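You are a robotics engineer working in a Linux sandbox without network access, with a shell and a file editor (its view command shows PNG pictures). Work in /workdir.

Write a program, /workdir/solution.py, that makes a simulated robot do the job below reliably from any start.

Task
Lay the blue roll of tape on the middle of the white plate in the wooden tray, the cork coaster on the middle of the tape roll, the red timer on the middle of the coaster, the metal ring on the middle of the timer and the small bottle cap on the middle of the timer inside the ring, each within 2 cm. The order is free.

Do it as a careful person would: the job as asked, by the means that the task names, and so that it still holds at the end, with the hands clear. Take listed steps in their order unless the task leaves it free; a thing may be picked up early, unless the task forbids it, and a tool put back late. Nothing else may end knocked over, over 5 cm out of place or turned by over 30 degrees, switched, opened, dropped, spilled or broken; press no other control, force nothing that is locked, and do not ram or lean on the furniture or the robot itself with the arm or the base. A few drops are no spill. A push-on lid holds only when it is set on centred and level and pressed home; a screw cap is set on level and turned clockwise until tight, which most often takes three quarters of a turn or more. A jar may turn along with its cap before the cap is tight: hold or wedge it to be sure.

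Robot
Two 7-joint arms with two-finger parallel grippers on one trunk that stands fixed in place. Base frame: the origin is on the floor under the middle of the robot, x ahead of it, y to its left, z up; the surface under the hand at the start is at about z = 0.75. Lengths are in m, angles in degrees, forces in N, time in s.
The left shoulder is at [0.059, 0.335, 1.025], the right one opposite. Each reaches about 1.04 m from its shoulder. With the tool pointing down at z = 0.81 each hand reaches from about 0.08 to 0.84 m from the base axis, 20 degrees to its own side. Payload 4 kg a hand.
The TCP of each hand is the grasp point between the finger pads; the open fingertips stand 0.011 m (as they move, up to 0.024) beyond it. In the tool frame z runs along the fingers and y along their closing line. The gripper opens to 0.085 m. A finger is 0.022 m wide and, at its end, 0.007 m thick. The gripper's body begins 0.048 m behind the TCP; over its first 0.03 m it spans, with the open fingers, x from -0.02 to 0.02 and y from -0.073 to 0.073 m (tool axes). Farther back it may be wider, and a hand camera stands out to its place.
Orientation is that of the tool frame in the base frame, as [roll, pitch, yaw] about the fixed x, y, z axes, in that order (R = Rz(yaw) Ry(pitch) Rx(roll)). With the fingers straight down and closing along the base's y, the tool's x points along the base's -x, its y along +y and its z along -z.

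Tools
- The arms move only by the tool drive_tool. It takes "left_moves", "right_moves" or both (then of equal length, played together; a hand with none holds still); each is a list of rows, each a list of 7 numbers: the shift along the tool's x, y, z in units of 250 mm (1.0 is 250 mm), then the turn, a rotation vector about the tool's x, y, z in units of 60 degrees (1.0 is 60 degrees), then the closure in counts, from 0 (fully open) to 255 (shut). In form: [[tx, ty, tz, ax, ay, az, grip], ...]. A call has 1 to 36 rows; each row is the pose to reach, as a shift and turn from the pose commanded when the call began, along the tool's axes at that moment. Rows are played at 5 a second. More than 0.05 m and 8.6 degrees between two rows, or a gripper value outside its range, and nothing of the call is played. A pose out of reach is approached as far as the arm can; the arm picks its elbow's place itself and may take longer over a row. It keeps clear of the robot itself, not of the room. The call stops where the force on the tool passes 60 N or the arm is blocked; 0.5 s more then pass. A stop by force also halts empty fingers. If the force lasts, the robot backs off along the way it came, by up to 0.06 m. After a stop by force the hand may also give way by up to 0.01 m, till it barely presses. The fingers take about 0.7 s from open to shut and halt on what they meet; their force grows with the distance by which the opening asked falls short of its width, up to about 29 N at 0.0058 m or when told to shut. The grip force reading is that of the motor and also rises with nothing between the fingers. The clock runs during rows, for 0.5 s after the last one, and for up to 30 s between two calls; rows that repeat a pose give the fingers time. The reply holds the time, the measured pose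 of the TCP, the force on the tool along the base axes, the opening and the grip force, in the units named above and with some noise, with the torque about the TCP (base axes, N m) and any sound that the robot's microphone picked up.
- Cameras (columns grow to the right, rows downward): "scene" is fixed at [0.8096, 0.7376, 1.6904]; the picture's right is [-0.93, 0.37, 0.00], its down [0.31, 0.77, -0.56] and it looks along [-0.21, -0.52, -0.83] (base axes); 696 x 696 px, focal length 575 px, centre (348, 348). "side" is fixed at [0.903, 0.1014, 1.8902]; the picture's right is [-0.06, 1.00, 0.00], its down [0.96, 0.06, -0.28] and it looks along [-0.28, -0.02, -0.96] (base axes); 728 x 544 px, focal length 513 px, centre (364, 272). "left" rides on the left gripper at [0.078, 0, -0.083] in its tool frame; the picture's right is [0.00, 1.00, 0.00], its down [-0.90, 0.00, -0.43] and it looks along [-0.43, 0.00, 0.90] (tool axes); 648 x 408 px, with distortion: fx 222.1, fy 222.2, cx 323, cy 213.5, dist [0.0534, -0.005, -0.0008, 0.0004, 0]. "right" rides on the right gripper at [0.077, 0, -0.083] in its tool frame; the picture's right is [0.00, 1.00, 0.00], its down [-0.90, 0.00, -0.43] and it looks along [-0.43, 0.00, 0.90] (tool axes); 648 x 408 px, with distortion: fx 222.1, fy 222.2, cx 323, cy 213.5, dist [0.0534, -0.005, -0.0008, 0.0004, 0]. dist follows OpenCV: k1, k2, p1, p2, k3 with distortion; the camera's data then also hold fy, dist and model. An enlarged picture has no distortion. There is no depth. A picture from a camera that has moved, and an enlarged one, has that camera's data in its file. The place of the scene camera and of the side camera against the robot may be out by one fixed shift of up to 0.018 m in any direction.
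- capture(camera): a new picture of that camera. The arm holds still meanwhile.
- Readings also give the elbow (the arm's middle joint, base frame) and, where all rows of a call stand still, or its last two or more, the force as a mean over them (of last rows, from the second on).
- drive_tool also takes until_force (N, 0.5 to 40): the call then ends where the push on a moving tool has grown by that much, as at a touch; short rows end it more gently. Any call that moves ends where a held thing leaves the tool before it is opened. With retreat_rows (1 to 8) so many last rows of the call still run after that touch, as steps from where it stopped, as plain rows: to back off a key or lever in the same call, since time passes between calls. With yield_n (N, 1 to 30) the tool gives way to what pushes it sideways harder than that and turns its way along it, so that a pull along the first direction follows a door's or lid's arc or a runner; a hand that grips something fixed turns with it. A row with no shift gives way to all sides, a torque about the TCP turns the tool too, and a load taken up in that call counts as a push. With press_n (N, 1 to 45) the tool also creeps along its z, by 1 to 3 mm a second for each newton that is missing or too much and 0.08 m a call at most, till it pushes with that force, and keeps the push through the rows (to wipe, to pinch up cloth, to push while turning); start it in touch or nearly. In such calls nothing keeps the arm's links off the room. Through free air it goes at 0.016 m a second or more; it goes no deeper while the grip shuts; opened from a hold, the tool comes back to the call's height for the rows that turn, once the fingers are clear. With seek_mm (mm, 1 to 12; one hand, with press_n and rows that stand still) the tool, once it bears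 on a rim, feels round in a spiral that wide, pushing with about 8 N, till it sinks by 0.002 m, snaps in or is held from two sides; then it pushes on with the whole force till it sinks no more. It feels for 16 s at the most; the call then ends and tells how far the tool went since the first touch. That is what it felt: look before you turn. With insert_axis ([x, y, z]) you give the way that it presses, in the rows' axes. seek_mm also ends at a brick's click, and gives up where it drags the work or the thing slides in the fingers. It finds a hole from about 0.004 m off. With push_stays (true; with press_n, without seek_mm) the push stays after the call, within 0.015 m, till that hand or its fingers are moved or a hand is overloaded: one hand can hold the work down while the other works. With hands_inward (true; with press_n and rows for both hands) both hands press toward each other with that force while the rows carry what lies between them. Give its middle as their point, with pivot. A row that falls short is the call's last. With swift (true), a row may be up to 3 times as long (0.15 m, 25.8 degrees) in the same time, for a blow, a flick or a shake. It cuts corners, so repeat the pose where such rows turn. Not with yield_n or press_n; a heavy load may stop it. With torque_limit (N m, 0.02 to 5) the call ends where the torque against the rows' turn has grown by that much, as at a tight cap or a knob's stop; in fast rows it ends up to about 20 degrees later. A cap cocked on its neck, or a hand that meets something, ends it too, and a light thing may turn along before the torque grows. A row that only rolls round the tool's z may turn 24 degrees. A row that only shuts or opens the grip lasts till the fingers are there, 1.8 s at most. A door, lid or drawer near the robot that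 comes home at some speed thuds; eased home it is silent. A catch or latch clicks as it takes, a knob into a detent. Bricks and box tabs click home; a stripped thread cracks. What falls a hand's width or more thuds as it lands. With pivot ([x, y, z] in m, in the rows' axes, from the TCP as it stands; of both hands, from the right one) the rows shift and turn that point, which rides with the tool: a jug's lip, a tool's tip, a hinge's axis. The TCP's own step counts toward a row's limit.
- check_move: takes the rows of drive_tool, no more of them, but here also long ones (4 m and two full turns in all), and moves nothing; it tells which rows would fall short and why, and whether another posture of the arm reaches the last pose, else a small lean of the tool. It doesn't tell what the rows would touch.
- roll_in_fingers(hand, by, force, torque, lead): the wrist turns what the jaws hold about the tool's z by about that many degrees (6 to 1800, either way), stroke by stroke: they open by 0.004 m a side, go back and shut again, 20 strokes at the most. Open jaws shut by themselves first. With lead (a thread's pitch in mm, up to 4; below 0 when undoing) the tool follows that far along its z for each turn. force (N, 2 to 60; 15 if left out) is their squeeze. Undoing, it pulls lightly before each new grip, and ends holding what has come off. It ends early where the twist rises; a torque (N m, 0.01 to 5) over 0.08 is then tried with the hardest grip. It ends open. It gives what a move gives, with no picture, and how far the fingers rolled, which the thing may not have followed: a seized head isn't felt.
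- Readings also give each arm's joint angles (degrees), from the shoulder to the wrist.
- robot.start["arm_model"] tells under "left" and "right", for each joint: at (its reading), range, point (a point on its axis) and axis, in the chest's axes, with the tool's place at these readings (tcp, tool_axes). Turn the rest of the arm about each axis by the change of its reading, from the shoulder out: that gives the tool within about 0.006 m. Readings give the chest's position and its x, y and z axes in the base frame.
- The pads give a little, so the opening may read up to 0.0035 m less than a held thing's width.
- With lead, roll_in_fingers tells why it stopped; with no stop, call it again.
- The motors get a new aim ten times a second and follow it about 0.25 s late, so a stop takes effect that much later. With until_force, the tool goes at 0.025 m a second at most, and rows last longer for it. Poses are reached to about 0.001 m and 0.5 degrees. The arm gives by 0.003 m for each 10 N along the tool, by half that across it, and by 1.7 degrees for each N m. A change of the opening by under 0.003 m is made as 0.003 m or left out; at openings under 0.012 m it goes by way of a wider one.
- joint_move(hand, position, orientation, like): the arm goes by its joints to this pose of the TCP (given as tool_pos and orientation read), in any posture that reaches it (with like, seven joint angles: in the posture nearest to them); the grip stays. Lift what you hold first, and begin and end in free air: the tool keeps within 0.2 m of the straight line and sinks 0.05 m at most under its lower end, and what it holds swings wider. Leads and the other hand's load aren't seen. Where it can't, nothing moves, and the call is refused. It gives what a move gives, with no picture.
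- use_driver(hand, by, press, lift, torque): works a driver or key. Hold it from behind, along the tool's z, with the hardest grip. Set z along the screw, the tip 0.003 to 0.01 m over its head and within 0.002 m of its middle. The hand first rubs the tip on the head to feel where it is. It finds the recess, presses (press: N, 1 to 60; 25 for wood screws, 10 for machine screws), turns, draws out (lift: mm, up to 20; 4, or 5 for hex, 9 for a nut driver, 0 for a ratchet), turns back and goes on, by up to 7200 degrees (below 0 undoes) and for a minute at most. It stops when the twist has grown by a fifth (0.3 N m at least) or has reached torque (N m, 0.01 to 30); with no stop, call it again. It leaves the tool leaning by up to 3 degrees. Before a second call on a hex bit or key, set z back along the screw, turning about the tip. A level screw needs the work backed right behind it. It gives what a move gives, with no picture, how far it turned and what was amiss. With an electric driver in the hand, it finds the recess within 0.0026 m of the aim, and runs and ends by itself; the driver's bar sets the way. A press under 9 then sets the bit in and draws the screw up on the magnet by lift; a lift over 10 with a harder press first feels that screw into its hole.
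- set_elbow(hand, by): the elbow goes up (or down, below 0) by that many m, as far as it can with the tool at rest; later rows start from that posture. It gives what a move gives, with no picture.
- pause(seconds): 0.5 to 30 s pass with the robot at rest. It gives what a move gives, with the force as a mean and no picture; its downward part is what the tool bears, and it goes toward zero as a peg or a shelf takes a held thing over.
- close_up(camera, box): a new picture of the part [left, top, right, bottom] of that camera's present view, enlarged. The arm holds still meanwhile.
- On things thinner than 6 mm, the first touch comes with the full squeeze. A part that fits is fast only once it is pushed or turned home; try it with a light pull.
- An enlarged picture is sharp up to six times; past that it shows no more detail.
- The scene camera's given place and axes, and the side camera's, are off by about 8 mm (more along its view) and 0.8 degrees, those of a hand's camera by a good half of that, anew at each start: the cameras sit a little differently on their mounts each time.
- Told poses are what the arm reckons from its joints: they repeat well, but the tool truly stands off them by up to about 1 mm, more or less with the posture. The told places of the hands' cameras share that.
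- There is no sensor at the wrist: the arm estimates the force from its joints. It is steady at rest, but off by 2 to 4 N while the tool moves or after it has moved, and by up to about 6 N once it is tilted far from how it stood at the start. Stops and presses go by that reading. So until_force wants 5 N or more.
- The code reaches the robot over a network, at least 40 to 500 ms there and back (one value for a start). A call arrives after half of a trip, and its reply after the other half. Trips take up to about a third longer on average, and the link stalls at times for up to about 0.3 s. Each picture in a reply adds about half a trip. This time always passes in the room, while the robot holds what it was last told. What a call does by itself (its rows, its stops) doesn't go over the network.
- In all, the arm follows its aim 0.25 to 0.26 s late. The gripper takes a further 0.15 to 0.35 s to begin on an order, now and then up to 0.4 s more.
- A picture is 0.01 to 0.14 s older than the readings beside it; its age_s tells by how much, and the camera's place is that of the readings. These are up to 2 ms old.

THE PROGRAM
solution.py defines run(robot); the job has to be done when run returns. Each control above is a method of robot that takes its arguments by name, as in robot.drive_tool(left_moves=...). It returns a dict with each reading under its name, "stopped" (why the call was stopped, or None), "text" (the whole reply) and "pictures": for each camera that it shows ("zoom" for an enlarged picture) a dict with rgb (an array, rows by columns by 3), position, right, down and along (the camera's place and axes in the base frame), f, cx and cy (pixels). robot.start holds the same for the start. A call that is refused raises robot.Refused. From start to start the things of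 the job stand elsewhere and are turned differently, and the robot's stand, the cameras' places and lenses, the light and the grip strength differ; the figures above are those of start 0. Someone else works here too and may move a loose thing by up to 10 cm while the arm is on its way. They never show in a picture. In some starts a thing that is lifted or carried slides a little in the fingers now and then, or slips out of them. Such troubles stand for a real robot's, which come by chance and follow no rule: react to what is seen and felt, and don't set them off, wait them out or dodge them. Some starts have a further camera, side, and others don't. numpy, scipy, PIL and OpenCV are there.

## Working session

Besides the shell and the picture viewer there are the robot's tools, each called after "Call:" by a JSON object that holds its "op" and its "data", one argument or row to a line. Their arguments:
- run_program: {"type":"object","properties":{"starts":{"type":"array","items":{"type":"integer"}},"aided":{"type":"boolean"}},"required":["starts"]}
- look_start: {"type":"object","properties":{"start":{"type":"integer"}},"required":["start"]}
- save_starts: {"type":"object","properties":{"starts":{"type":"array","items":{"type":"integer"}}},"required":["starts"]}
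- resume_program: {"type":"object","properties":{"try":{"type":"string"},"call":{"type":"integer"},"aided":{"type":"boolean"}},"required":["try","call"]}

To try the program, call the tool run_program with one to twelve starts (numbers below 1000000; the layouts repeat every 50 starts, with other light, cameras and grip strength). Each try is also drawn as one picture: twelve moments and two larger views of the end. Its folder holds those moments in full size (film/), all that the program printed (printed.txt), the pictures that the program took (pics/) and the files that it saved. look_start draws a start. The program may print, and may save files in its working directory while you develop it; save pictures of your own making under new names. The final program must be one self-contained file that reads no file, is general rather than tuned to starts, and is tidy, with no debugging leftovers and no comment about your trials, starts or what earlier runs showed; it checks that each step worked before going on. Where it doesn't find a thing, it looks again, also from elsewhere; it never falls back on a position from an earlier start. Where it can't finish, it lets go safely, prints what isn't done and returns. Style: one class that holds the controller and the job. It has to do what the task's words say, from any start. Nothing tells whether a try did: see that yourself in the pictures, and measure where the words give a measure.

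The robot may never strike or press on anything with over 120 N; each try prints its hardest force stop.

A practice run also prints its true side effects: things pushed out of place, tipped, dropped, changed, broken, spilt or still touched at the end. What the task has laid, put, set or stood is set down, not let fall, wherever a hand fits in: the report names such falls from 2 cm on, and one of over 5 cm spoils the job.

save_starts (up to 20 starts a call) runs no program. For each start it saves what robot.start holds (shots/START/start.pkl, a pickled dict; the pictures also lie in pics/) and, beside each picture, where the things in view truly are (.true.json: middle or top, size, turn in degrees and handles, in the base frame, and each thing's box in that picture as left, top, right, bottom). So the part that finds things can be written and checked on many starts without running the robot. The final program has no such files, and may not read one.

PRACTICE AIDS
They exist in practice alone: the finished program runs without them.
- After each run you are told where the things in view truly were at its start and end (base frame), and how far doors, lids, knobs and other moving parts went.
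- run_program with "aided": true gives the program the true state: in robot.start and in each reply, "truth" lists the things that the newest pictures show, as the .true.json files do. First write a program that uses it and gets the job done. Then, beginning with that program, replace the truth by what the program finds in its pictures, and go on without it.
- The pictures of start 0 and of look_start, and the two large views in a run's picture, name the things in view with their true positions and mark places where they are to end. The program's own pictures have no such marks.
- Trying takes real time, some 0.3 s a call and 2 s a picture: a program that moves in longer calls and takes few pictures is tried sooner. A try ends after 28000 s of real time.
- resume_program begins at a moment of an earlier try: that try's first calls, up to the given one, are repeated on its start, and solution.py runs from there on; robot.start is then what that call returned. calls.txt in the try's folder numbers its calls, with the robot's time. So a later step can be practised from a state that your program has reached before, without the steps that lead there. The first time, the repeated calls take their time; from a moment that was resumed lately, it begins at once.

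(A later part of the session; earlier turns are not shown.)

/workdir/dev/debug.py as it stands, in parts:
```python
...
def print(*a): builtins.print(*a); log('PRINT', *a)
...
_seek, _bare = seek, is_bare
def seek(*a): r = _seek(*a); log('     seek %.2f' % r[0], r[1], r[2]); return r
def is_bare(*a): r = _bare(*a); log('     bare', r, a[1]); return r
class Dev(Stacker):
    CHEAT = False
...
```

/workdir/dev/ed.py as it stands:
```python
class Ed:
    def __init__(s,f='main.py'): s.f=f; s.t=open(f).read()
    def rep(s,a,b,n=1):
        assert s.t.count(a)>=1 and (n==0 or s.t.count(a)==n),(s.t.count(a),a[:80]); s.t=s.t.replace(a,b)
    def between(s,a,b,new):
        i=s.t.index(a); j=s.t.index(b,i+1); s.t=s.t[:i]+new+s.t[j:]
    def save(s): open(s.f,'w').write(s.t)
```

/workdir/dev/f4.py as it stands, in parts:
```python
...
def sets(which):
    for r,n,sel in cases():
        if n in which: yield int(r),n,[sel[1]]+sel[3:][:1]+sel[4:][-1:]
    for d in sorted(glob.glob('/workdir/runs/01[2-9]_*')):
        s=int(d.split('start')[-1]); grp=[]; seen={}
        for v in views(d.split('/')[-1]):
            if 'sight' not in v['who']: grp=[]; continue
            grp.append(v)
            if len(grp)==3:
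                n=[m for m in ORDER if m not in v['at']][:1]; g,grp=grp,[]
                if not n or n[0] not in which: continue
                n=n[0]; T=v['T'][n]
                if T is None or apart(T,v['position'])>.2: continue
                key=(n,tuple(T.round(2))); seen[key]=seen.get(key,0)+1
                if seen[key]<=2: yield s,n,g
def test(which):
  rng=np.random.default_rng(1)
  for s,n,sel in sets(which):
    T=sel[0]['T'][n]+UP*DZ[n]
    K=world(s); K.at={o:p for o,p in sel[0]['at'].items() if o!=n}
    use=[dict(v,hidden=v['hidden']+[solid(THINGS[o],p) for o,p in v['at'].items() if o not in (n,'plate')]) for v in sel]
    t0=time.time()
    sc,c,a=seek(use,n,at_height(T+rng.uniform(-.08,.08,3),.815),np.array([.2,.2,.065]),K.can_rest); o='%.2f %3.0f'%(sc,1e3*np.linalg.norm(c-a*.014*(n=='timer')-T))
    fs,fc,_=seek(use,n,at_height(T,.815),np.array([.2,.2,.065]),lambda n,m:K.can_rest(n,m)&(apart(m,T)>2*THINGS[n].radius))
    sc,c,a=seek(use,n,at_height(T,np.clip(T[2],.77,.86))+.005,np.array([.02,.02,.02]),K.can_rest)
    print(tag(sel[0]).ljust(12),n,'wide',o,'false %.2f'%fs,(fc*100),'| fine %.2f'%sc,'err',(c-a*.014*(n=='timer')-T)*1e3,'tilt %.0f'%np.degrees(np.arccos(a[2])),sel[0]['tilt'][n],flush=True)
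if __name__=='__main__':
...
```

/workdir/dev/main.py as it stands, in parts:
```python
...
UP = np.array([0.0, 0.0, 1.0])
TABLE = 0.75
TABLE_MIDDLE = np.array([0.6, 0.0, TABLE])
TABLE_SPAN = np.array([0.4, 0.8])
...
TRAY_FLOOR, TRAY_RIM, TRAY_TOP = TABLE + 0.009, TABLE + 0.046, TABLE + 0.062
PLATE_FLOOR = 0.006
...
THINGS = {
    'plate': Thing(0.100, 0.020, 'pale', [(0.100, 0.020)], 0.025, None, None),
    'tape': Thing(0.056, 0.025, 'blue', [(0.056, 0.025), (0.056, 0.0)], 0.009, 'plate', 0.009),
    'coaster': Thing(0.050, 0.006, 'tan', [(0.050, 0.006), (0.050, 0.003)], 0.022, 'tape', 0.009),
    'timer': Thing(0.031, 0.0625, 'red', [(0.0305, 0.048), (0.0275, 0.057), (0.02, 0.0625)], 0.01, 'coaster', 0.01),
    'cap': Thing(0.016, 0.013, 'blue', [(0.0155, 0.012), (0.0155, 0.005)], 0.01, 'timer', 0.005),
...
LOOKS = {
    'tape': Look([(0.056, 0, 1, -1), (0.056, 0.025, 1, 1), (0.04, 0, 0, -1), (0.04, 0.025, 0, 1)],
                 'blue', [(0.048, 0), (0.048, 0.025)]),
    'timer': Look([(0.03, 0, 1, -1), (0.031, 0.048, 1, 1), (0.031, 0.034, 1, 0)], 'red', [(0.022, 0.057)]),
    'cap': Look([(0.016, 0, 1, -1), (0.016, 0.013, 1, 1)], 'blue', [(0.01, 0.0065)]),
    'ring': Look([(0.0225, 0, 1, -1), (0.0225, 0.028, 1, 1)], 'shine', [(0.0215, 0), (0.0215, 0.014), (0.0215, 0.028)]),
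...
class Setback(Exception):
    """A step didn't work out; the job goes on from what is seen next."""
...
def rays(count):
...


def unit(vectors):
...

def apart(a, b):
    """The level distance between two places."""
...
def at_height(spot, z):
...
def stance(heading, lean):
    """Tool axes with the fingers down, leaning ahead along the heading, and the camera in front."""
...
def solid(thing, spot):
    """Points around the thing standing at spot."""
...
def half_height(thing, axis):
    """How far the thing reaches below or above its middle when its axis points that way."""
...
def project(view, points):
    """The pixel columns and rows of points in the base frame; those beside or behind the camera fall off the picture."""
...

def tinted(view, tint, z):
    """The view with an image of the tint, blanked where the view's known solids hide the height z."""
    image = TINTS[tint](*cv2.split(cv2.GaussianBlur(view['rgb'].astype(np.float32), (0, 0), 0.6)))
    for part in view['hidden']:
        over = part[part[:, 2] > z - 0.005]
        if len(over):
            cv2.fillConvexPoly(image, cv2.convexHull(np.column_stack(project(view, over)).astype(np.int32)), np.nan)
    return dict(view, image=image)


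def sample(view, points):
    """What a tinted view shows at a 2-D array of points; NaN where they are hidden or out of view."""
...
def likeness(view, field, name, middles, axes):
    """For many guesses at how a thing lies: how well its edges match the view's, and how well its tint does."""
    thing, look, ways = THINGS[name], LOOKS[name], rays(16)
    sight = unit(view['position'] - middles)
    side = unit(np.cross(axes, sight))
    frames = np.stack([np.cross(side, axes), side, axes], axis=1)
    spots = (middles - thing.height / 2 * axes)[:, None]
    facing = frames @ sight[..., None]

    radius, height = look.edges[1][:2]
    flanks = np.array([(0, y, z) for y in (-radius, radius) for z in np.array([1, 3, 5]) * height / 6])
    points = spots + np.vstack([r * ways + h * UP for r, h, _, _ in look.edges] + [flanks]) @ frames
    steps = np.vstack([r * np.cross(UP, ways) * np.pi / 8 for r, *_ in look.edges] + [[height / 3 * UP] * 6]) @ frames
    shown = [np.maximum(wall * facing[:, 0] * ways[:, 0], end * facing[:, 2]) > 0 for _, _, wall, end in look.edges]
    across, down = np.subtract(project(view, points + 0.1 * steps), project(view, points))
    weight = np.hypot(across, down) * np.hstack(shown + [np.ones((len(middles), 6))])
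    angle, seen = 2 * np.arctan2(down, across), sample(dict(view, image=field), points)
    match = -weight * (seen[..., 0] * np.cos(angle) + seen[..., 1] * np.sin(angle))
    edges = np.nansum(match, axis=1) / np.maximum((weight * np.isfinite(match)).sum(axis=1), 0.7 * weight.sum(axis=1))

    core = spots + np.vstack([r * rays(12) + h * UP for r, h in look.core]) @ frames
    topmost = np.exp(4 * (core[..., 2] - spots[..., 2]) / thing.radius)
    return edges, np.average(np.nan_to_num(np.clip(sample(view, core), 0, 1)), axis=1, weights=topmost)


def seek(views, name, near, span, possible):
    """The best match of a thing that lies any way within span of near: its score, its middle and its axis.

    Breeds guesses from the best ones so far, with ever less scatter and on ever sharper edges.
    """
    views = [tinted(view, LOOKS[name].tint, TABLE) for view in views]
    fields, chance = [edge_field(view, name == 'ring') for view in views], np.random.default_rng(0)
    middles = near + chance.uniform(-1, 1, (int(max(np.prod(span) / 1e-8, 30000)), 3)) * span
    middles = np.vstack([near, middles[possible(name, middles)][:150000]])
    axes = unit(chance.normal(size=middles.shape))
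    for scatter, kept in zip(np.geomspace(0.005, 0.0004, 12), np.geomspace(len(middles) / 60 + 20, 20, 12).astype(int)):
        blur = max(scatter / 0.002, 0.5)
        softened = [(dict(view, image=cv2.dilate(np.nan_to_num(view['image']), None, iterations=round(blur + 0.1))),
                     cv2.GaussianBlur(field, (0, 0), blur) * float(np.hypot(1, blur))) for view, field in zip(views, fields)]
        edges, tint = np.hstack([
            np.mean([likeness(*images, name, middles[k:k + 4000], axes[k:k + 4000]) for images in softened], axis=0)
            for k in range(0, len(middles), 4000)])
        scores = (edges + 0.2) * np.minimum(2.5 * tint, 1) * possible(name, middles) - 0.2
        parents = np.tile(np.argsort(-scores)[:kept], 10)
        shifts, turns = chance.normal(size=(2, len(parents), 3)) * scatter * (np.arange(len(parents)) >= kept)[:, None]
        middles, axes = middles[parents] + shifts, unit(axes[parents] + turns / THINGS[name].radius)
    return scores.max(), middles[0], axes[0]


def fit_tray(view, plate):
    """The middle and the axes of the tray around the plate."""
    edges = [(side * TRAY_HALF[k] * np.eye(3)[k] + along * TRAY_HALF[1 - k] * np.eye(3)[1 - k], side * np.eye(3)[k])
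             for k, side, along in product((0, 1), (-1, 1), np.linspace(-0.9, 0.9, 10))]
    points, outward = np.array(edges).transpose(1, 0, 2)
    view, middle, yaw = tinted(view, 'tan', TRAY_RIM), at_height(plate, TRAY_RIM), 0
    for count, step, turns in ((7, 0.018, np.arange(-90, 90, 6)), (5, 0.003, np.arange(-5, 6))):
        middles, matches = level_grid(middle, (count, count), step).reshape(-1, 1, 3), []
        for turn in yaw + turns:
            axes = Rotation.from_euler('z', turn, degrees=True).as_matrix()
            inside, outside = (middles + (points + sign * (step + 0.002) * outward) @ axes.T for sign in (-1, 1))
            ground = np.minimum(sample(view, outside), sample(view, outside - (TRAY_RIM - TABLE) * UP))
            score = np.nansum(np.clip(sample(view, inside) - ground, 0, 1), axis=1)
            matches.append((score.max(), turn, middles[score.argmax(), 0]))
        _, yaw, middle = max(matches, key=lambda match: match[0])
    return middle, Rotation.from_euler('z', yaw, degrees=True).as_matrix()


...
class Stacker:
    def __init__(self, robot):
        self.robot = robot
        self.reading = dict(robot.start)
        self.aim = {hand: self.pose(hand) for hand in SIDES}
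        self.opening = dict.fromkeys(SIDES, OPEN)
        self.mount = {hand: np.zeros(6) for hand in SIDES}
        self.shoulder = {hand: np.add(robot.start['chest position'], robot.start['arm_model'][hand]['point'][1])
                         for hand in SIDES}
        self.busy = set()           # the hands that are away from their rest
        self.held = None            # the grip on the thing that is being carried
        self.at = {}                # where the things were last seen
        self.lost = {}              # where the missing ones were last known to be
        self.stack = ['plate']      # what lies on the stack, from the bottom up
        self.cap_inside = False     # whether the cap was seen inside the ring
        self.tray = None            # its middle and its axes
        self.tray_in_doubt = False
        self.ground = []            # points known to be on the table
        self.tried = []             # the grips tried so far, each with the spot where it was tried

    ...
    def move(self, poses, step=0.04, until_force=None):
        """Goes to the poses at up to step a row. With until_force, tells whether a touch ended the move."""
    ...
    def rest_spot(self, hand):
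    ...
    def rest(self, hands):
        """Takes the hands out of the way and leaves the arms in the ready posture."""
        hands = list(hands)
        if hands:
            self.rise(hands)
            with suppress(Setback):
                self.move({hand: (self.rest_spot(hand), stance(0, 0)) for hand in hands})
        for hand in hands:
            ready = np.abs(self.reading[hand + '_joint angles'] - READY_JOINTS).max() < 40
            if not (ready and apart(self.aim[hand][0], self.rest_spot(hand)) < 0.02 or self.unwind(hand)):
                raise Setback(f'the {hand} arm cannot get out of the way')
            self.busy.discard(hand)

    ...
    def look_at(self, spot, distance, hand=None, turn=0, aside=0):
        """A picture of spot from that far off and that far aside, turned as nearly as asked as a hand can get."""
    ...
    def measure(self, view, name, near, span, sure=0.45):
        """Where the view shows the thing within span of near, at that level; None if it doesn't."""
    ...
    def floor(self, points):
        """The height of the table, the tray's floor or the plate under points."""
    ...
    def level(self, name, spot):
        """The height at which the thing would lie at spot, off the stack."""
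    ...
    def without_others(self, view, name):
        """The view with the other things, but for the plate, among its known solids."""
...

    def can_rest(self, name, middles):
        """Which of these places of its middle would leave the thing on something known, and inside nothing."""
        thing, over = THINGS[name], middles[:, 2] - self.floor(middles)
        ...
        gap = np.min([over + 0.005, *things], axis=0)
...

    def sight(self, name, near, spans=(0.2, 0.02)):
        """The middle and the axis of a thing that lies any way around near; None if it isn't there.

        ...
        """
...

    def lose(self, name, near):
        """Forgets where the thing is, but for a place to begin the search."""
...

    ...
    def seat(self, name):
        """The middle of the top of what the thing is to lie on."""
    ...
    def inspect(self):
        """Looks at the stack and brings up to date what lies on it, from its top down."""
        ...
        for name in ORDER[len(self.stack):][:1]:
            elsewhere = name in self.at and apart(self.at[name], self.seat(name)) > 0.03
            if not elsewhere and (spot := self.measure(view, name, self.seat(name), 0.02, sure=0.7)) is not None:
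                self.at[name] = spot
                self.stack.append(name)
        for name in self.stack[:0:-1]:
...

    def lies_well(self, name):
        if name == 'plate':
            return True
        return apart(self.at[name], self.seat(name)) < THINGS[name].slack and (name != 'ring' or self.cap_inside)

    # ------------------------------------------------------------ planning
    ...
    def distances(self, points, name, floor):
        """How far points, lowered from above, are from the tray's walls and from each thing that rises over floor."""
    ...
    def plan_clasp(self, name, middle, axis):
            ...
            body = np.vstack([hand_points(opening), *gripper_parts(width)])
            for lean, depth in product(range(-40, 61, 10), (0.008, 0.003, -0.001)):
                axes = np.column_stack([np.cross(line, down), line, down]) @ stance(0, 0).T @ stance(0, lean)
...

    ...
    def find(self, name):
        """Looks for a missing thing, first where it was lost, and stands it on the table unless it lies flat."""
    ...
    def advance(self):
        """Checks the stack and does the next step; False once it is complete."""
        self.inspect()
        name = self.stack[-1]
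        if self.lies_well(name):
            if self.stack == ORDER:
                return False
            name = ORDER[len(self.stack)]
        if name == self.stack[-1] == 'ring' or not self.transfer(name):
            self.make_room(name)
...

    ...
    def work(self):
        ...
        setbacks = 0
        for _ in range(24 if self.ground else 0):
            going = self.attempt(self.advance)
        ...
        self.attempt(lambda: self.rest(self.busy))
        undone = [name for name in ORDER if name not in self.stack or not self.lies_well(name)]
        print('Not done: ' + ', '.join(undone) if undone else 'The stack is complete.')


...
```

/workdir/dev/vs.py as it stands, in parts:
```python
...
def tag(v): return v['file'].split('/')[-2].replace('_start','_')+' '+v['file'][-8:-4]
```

View /workdir/dev/m.png

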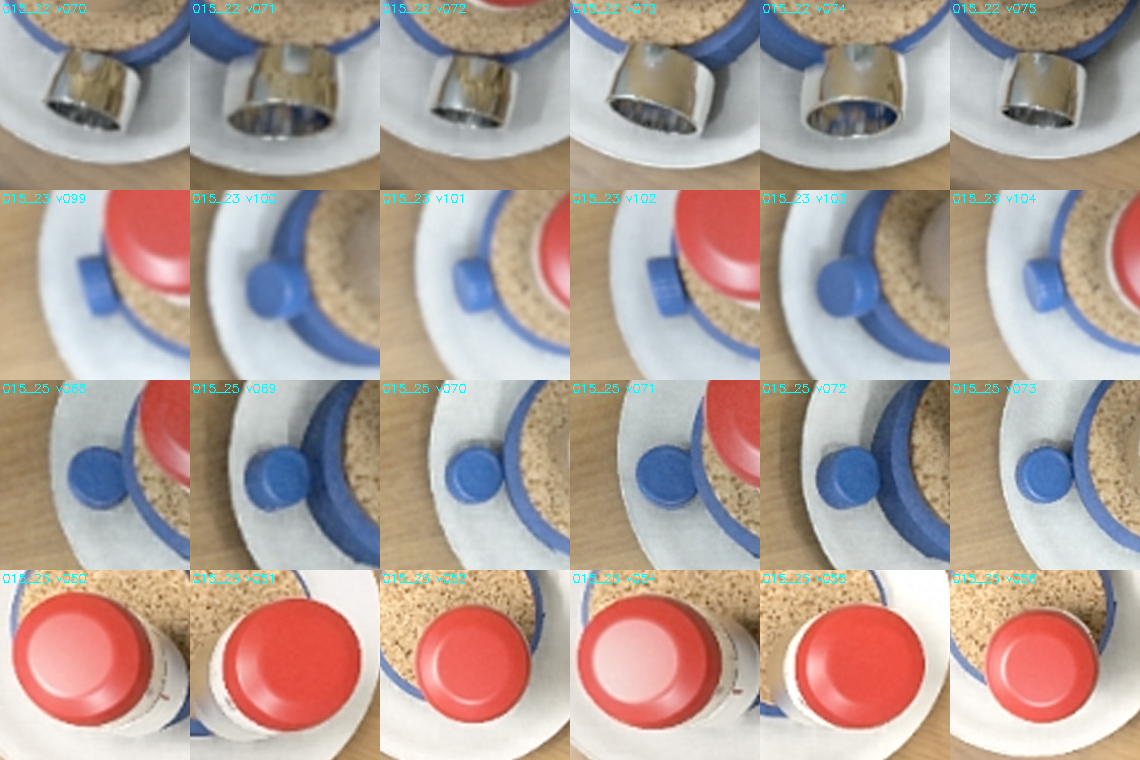

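```bash
cd /workdir/dev; cp main.py main_v3.py; cat > e.py <<'E'
from ed import Ed
e=Ed()
# rest, drift
e.rep("""        if hands:
            self.rise(hands)
            with suppress(Setback):
                self.move({hand: (self.rest_spot(hand), stance(0, 0)) for hand in hands})
""","""        if hands:
            with suppress(Setback):
                self.rise(hands)
                self.move({hand: (self.rest_spot(hand), stance(0, 0)) for hand in hands})
""")
e.rep("""            self.held = None
            self.lose('coaster', expected)
            raise Setback('the coaster is not between the hands')
""","""            raise Setback('the coaster is not seen level between the hands')
""")
# seek
e.rep("""    return edges, np.average(np.nan_to_num(np.clip(sample(view, core), 0, 1)), axis=1, weights=topmost)
""","""    upright = np.stack([np.cross(side, sight), side, sight], axis=1)
    halo = middles[:, None] + (np.hypot(thing.radius, thing.height / 2) + 0.008) * ways @ upright
    within, around = (np.nan_to_num(np.clip(sample(view, points), 0, 1)) for points in (core, halo))
    return edges, np.average(within, axis=1, weights=topmost), around.mean(axis=1)
""")
e.rep("""how well its edges match the view's, and how well its tint does.""","""how well its edges match, and how much of its tint is on and around it.""")
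e.rep("        edges, tint = np.hstack([","        edges, within, around = np.hstack([")
e.rep("""        scores = (edges + 0.2) * np.minimum(2.5 * tint, 1) * possible(name, middles) - 0.2
""","""        credit = np.minimum(2.5 * within, 1) * np.clip(HA - HB * around, 0, 1) * possible(name, middles)
        scores = (edges + 0.2) * credit - 0.2
""")
e.rep("def fit_tray(","HA, HB = 1.3, 1.6\ndef fit_tray(")
e.rep("""    views = [tinted(view, LOOKS[name].tint, TABLE) for view in views]
""","")
e.rep("The best match of a thing that lies any way within span of near:","The best match in tinted views of a thing that lies any way within span of near:")
e.rep("""def tinted(view, tint, z):""","""def silhouette(view, points):
    \"\"\"Which pixels the convex solid around these points covers.\"\"\"
    corners = cv2.convexHull(np.column_stack(project(view, points)).astype(np.int32))
    return cv2.fillConvexPoly(np.zeros(view['rgb'].shape[:2], np.uint8), corners, 1) > 0


def tinted(view, tint, z):""")
e.rep("""            cv2.fillConvexPoly(image, cv2.convexHull(np.column_stack(project(view, over)).astype(np.int32)), np.nan)
""","""            image[silhouette(view, over)] = np.nan
""")
e.between("    def sight(","    def lose(",'''    def seeking(self, view, name, z):
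        """The view tinted for a thing at the height z. The ring is told by its shine, but on the plate by lacking it."""
        view = tinted(self.without_others(view, name), LOOKS[name].tint, z)
        if name == 'ring':
            white = silhouette(view, solid(THINGS['plate'], self.at['plate']))
            view['image'][white] = 1 - view['image'][white]
        return view

    def sight(self, name, near, spans=(0.2, 0.02)):
        """The middle and the axis of a thing that lies any way around near; None if it isn't there.

        The axis of a thing that lies flat on the table or the tray's floor is UP itself.
        """
        thing = THINGS[name]
        for span in spans:
            distance, rise = 0.24 + span / 2, min(span, 0.065)
            near = at_height(near, np.clip(near[2], TABLE + rise, TABLE + 0.13 - rise))
            views = [self.seeking(self.look_at(at_height(near, TABLE + 0.04), distance, aside=aside), name, near[2])
                     for aside in (-0.42 * distance, 0.42 * distance, 0)]
            score, near, axis = seek(views, name, near, np.array([span, span, rise]), self.can_rest)
            if score < (0.36 if span == spans[-1] else 0.27):
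                return None
        if np.ptp(self.floor(near + 0.6 * thing.radius * rays(12))) == 0:
            flat = self.measure(views[-1], name, at_height(near, self.level(name, near)), 0.012, sure=0.7)
            if flat is not None and abs(near[2] + half_height(thing, axis) - flat[2] - thing.height) < 0.016:
                return flat + thing.height / 2 * UP, UP
        return near, axis if name == 'timer' or axis[2] > 0 else -axis

''')
e.rep("""            elsewhere = name in self.at and apart(self.at[name], self.seat(name)) > 0.03
            if not elsewhere and (spot := self.measure(view, name, self.seat(name), 0.02, sure=0.7)) is not None:
""","""            elsewhere = name in self.at and apart(self.at[name], self.seat(name)) > 0.03
            span = 0.02 if name == 'tape' else 0.9 * THINGS[THINGS[name].support].radius
            if not elsewhere and (spot := self.measure(view, name, self.seat(name), span, sure=0.7)) is not None:
""")
e.rep("(0.008, 0.003, -0.001)","(0.008, 0.003, -0.001, -0.005)")
e.rep("""    def lies_well(self, name):
        if name == 'plate':
            return True
        return apart(self.at[name], self.seat(name)) < THINGS[name].slack and (name != 'ring' or self.cap_inside)
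""","""    def lies_well(self, name, slack=None):
        if name == 'plate':
            return True
        centred = apart(self.at[name], self.seat(name)) < (slack or THINGS[name].slack)
        return centred and (name != 'ring' or self.cap_inside)
""")
e.rep("not self.lies_well(name)]","not self.lies_well(name, TOLERANCE)]")
e.rep("TABLE = 0.75\n","TOLERANCE = 0.02\nTABLE = 0.75\n")
e.rep("""        self.inspect()
        name = self.stack[-1]
""","""        self.inspect()
        for name in self.lost:
            if name not in self.at:
                self.find(name)
                return True
        name = self.stack[-1]
""")
e.rep("range(24 if self.ground else 0)","range(36 if self.ground else 0)")
e.save()
E
python3 e.py
python3 - <<'E'
from ed import Ed
e=Ed('f4.py')
e.rep("""    use=[dict(v,hidden=v['hidden']+[solid(THINGS[o],p) for o,p in v['at'].items() if o not in (n,'plate')]) for v in sel]
""","""    use=[K.seeking(v,n,.815) for v in sel]
""")
e.rep("""    sc,c,a=seek(use,n,at_height(T,np.clip""","""    use=[K.seeking(v,n,T[2]) for v in sel]
    sc,c,a=seek(use,n,at_height(T,np.clip""")
e.rep("if seen[key]<=2","if seen[key]<=1")
e.rep("""    print(tag(sel[0]).ljust(12),n,'wide',o,'false %.2f'%fs,(fc*100),'| fine %.2f'%sc,'err',(c-a*.014*(n=='timer')-T)*1e3,'tilt %.0f'%np.degrees(np.arccos(a[2])),sel[0]['tilt'][n],flush=True)""",
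"""    print(tag(sel[0]),n,o,'F%.2f'%fs,'(%.0f %.0f)'%tuple(fc[:2]*100) if fs>.3 else '','| %.2f'%sc,'e%.0f'%np.linalg.norm((c-a*.014*(n=='timer')-T)*1e3),'t%.0f'%np.degrees(np.arccos(a[2])),sel[0]['tilt'][n],flush=True)""")
e.save()
E
(timeout 560 python3 f4.py ring,cap > o1.txt &  timeout 560 python3 f4.py tape,timer > o2.txt; wait); cat o1.txt;  grep -E '^015' o2.txt; awk '$4<0.42 || $5>8' o2.txt
```

```text
011_10 v022 cap 0.60   2 F0.21  | 0.60 e2 t179 0
011_2 v019 ring 0.53   4 F0.19  | 0.52 e3 t3 180
011_2 v028 cap 0.53   5 F0.21  | 0.53 e4 t173 180
011_3 v020 ring 0.59   2 F0.25  | 0.59 e2 t177 180
011_3 v028 cap 0.46   2 F0.28  | 0.46 e2 t52 180
011_4 v021 ring 0.48   3 F0.24  | 0.47 e3 t88 90
011_4 v029 cap 0.56   2 F0.26  | 0.55 e2 t5 180
011_5 v019 ring 0.49   1 F0.25  | 0.49 e1 t157 18
011_5 v027 cap 0.69   0 F0.22  | 0.69 e0 t176 0
011_7 v021 ring 0.51   1 F0.26  | 0.50 e2 t176 180
011_7 v030 cap 0.49   4 F0.25  | 0.49 e3 t174 180
012_5 v065 cap 0.56   2 F0.30  | 0.56 e2 t14 180
012_5 v086 ring 0.33 110 F0.33 (93 37) | 0.30 e15 t96 90
013_11 v058 cap 0.72   4 F0.35 (78 12) | 0.72 e4 t171 0
013_11 v073 ring 0.30 231 F0.31 (62 11) | 0.25 e4 t168 180
013_12 v058 cap 0.63   3 F0.32 (77 -13) | 0.63 e3 t168 0
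013_12 v072 ring 0.46   2 F0.34 (80 -14) | 0.46 e2 t90 90
013_12 v100 ring 0.35   6 F0.22  | 0.35 e5 t89 90
013_15 v059 cap 0.57  11 F0.27  | 0.57 e11 t30 180
013_15 v078 ring 0.46   3 F0.29  | 0.46 e4 t175 0
013_4 v066 cap 0.59  11 F0.33 (79 2) | 0.58 e11 t36 180
013_4 v080 ring 0.43   4 F0.27  | 0.43 e4 t141 147
014_16 v039 cap 0.47   4 F-0.05  | 0.47 e4 t174 180
014_16 v048 cap 0.54   3 F0.15  | 0.54 e4 t11 180
015_22 v056 cap 0.51   6 F0.34 (63 -13) | 0.51 e7 t163 180
015_22 v070 ring 0.32 106 F0.34 (52 -12) | 0.43 e5 t93 74
015_23 v099 cap 0.36 327 F0.31 (73 15) | 0.41 e15 t177 72
015_23 v113 ring 0.35  77 F0.35 (52 13) | 0.26 e9 t11 0
015_25 v068 cap 0.46   8 F0.28  | 0.62 e7 t11 21
015_22 v037 timer 0.45   5 F0.18  | 0.44 e5 t23 23
015_23 v020 tape 0.63   3 F0.09  | 0.63 e3 t165 17
015_23 v029 tape 0.64   2 F0.10  | 0.65 e2 t166 16
015_23 v084 timer 0.46   1 F0.26  | 0.47 e4 t63 67
015_25 v020 tape 0.60   1 F0.10  | 0.61 e1 t168 13
015_25 v044 timer 0.56   6 F0.13  | 0.56 e5 t3 0
015_25 v053 timer 0.42   2 F0.25  | 0.45 e2 t68 67
015_26 v020 tape 0.61   2 F0.02  | 0.61 e3 t171 11
015_26 v050 timer 0.50   4 F0.25  | 0.50 e4 t7 0
```

```bash
cd /workdir/dev; cat > e.py <<'E'
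from ed import Ed
e=Ed()
e.between("    upright = np.stack([np.cross(side, sight)","\n\ndef seek(","""    return edges, np.average(np.nan_to_num(np.clip(sample(view, core), 0, 1)), axis=1, weights=topmost)
""")
e.rep("""how well its edges match, and how much of its tint is on and around it.""","""how well its edges match the view's, and how well its tint does.""")
e.rep("        edges, within, around = np.hstack([","        edges, tint = np.hstack([")
e.rep("""        credit = np.minimum(2.5 * within, 1) * np.clip(HA - HB * around, 0, 1) * possible(name, middles)
        scores = (edges + 0.2) * credit - 0.2
""","""        scores = (edges + 0.2) * np.minimum(2.5 * tint, 1) * possible(name, middles, axes) - 0.2
""")
e.rep("HA, HB = 1.3, 1.6\n","")
e.rep("""    middles = near + chance.uniform(-1, 1, (int(max(np.prod(span) / 1e-8, 30000)), 3)) * span
    middles = np.vstack([near, middles[possible(name, middles)][:150000]])
    axes = unit(chance.normal(size=middles.shape))
""","""    middles = near + chance.uniform(-1, 1, (int(max(np.prod(span) / 6e-9, 40000)), 3)) * span
    axes = unit(chance.normal(size=middles.shape))
    chosen = np.r_[0, np.flatnonzero(possible(name, middles, axes))[:150000]]
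    middles, axes = middles[chosen], axes[chosen]
""")
e.between("    def can_rest(","    def seeking(",'''    def can_rest(self, name, middles, axes):
        """Which of these guesses at how the thing lies leave it on something known, and inside nothing."""
        thing = THINGS[name]
        rising = axes * np.sign(axes[:, 2:])
        lowest = middles - thing.height / 2 * rising - thing.radius * unit(UP - rising * rising[:, 2:] + 1e-9)
        over = lowest[:, 2] - self.floor(lowest)
        walls, *things = self.distances(middles, name, TRAY_FLOOR + PLATE_FLOOR)
        gap = np.min([np.ones(len(middles)), *things], axis=0)
        free = (over > -0.004) & (gap > min(thing.radius, thing.height / 2) - 0.005)
        borne = (over < 0.015) | (np.minimum(gap, walls) < np.hypot(thing.radius, thing.height / 2) + 0.01)
        return free & borne & (np.abs(middles - TABLE_MIDDLE)[:, :2] < TABLE_SPAN).all(axis=1)

''')
e.save()
e=Ed('f4.py')
e.rep("lambda n,m:K.can_rest(n,m)&","lambda n,m,a:K.can_rest(n,m,a)&")
e.save()
E
python3 e.py
(timeout 560 python3 f4.py ring,cap > o1.txt &  timeout 560 python3 f4.py tape,timer > o2.txt; wait); cat o1.txt;  awk '$4<0.42 || $5>5' o2.txt; wc -l o2.txt
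```

```text
011_10 v022 cap 0.60   2 F0.22  | 0.60 e2 t2 0
011_2 v019 ring 0.55   1 F0.32 (30 18) | 0.55 e2 t3 180
011_2 v028 cap 0.52   2 F0.31 (98 27) | 0.52 e2 t5 180
011_3 v020 ring 0.59   2 F0.24  | 0.59 e2 t176 180
011_3 v028 cap 0.41   2 F0.30  | 0.41 e2 t175 180
011_4 v021 ring 0.48   3 F0.26  | 0.47 e3 t88 90
011_4 v029 cap 0.56   2 F0.27  | 0.56 e2 t174 180
011_5 v019 ring 0.49   1 F0.23  | 0.49 e1 t23 18
011_5 v027 cap 0.69   1 F0.22  | 0.69 e0 t3 0
011_7 v021 ring 0.56   2 F0.32 (40 -5) | 0.56 e1 t3 180
011_7 v030 cap 0.46   3 F0.25  | 0.47 e3 t177 180
012_5 v065 cap 0.55   1 F0.33 (65 -0) | 0.55 e2 t14 180
012_5 v086 ring 0.40 105 F0.40 (99 33) | 0.30 e15 t84 90
013_11 v058 cap 0.72   3 F0.38 (78 13) | 0.72 e3 t167 0
013_11 v073 ring 0.52   3 F0.33 (65 15) | 0.53 e4 t178 180
013_12 v058 cap 0.62   2 F0.32 (77 -13) | 0.63 e3 t7 0
013_12 v072 ring 0.46   2 F0.34 (69 -18) | 0.46 e2 t89 90
013_12 v100 ring 0.35   4 F0.24  | 0.35 e4 t89 90
013_15 v059 cap 0.54   3 F0.35 (99 27) | 0.54 e4 t3 180
013_15 v078 ring 0.46   4 F0.31 (73 2) | 0.47 e3 t176 0
013_4 v066 cap 0.53   3 F0.34 (78 3) | 0.53 e3 t173 180
013_4 v080 ring 0.43   3 F0.33 (70 -3) | 0.43 e3 t35 147
014_16 v039 cap 0.47   3 F-0.01  | 0.47 e3 t174 180
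014_16 v048 cap 0.53   3 F0.26  | 0.53 e3 t6 180
015_22 v056 cap 0.49   2 F0.35 (63 -13) | 0.48 e2 t173 180
015_22 v070 ring 0.40   7 F0.40 (52 -11) | 0.44 e7 t104 74
015_23 v099 cap 0.51 326 F0.34 (64 15) | 0.40 e12 t178 72
015_23 v113 ring 0.38  10 F0.38 (52 13) | 0.38 e3 t171 0
015_25 v068 cap 0.56   7 F0.30  | 0.57 e5 t177 21
013_11 v043 timer 0.53   7 F0.15  | 0.54 e7 t83 90
014_37 v034 timer 0.60   7 F0.17  | 0.60 e6 t3 0
015_25 v044 timer 0.56   6 F0.13  | 0.56 e6 t1 0
36 o2.txt
```

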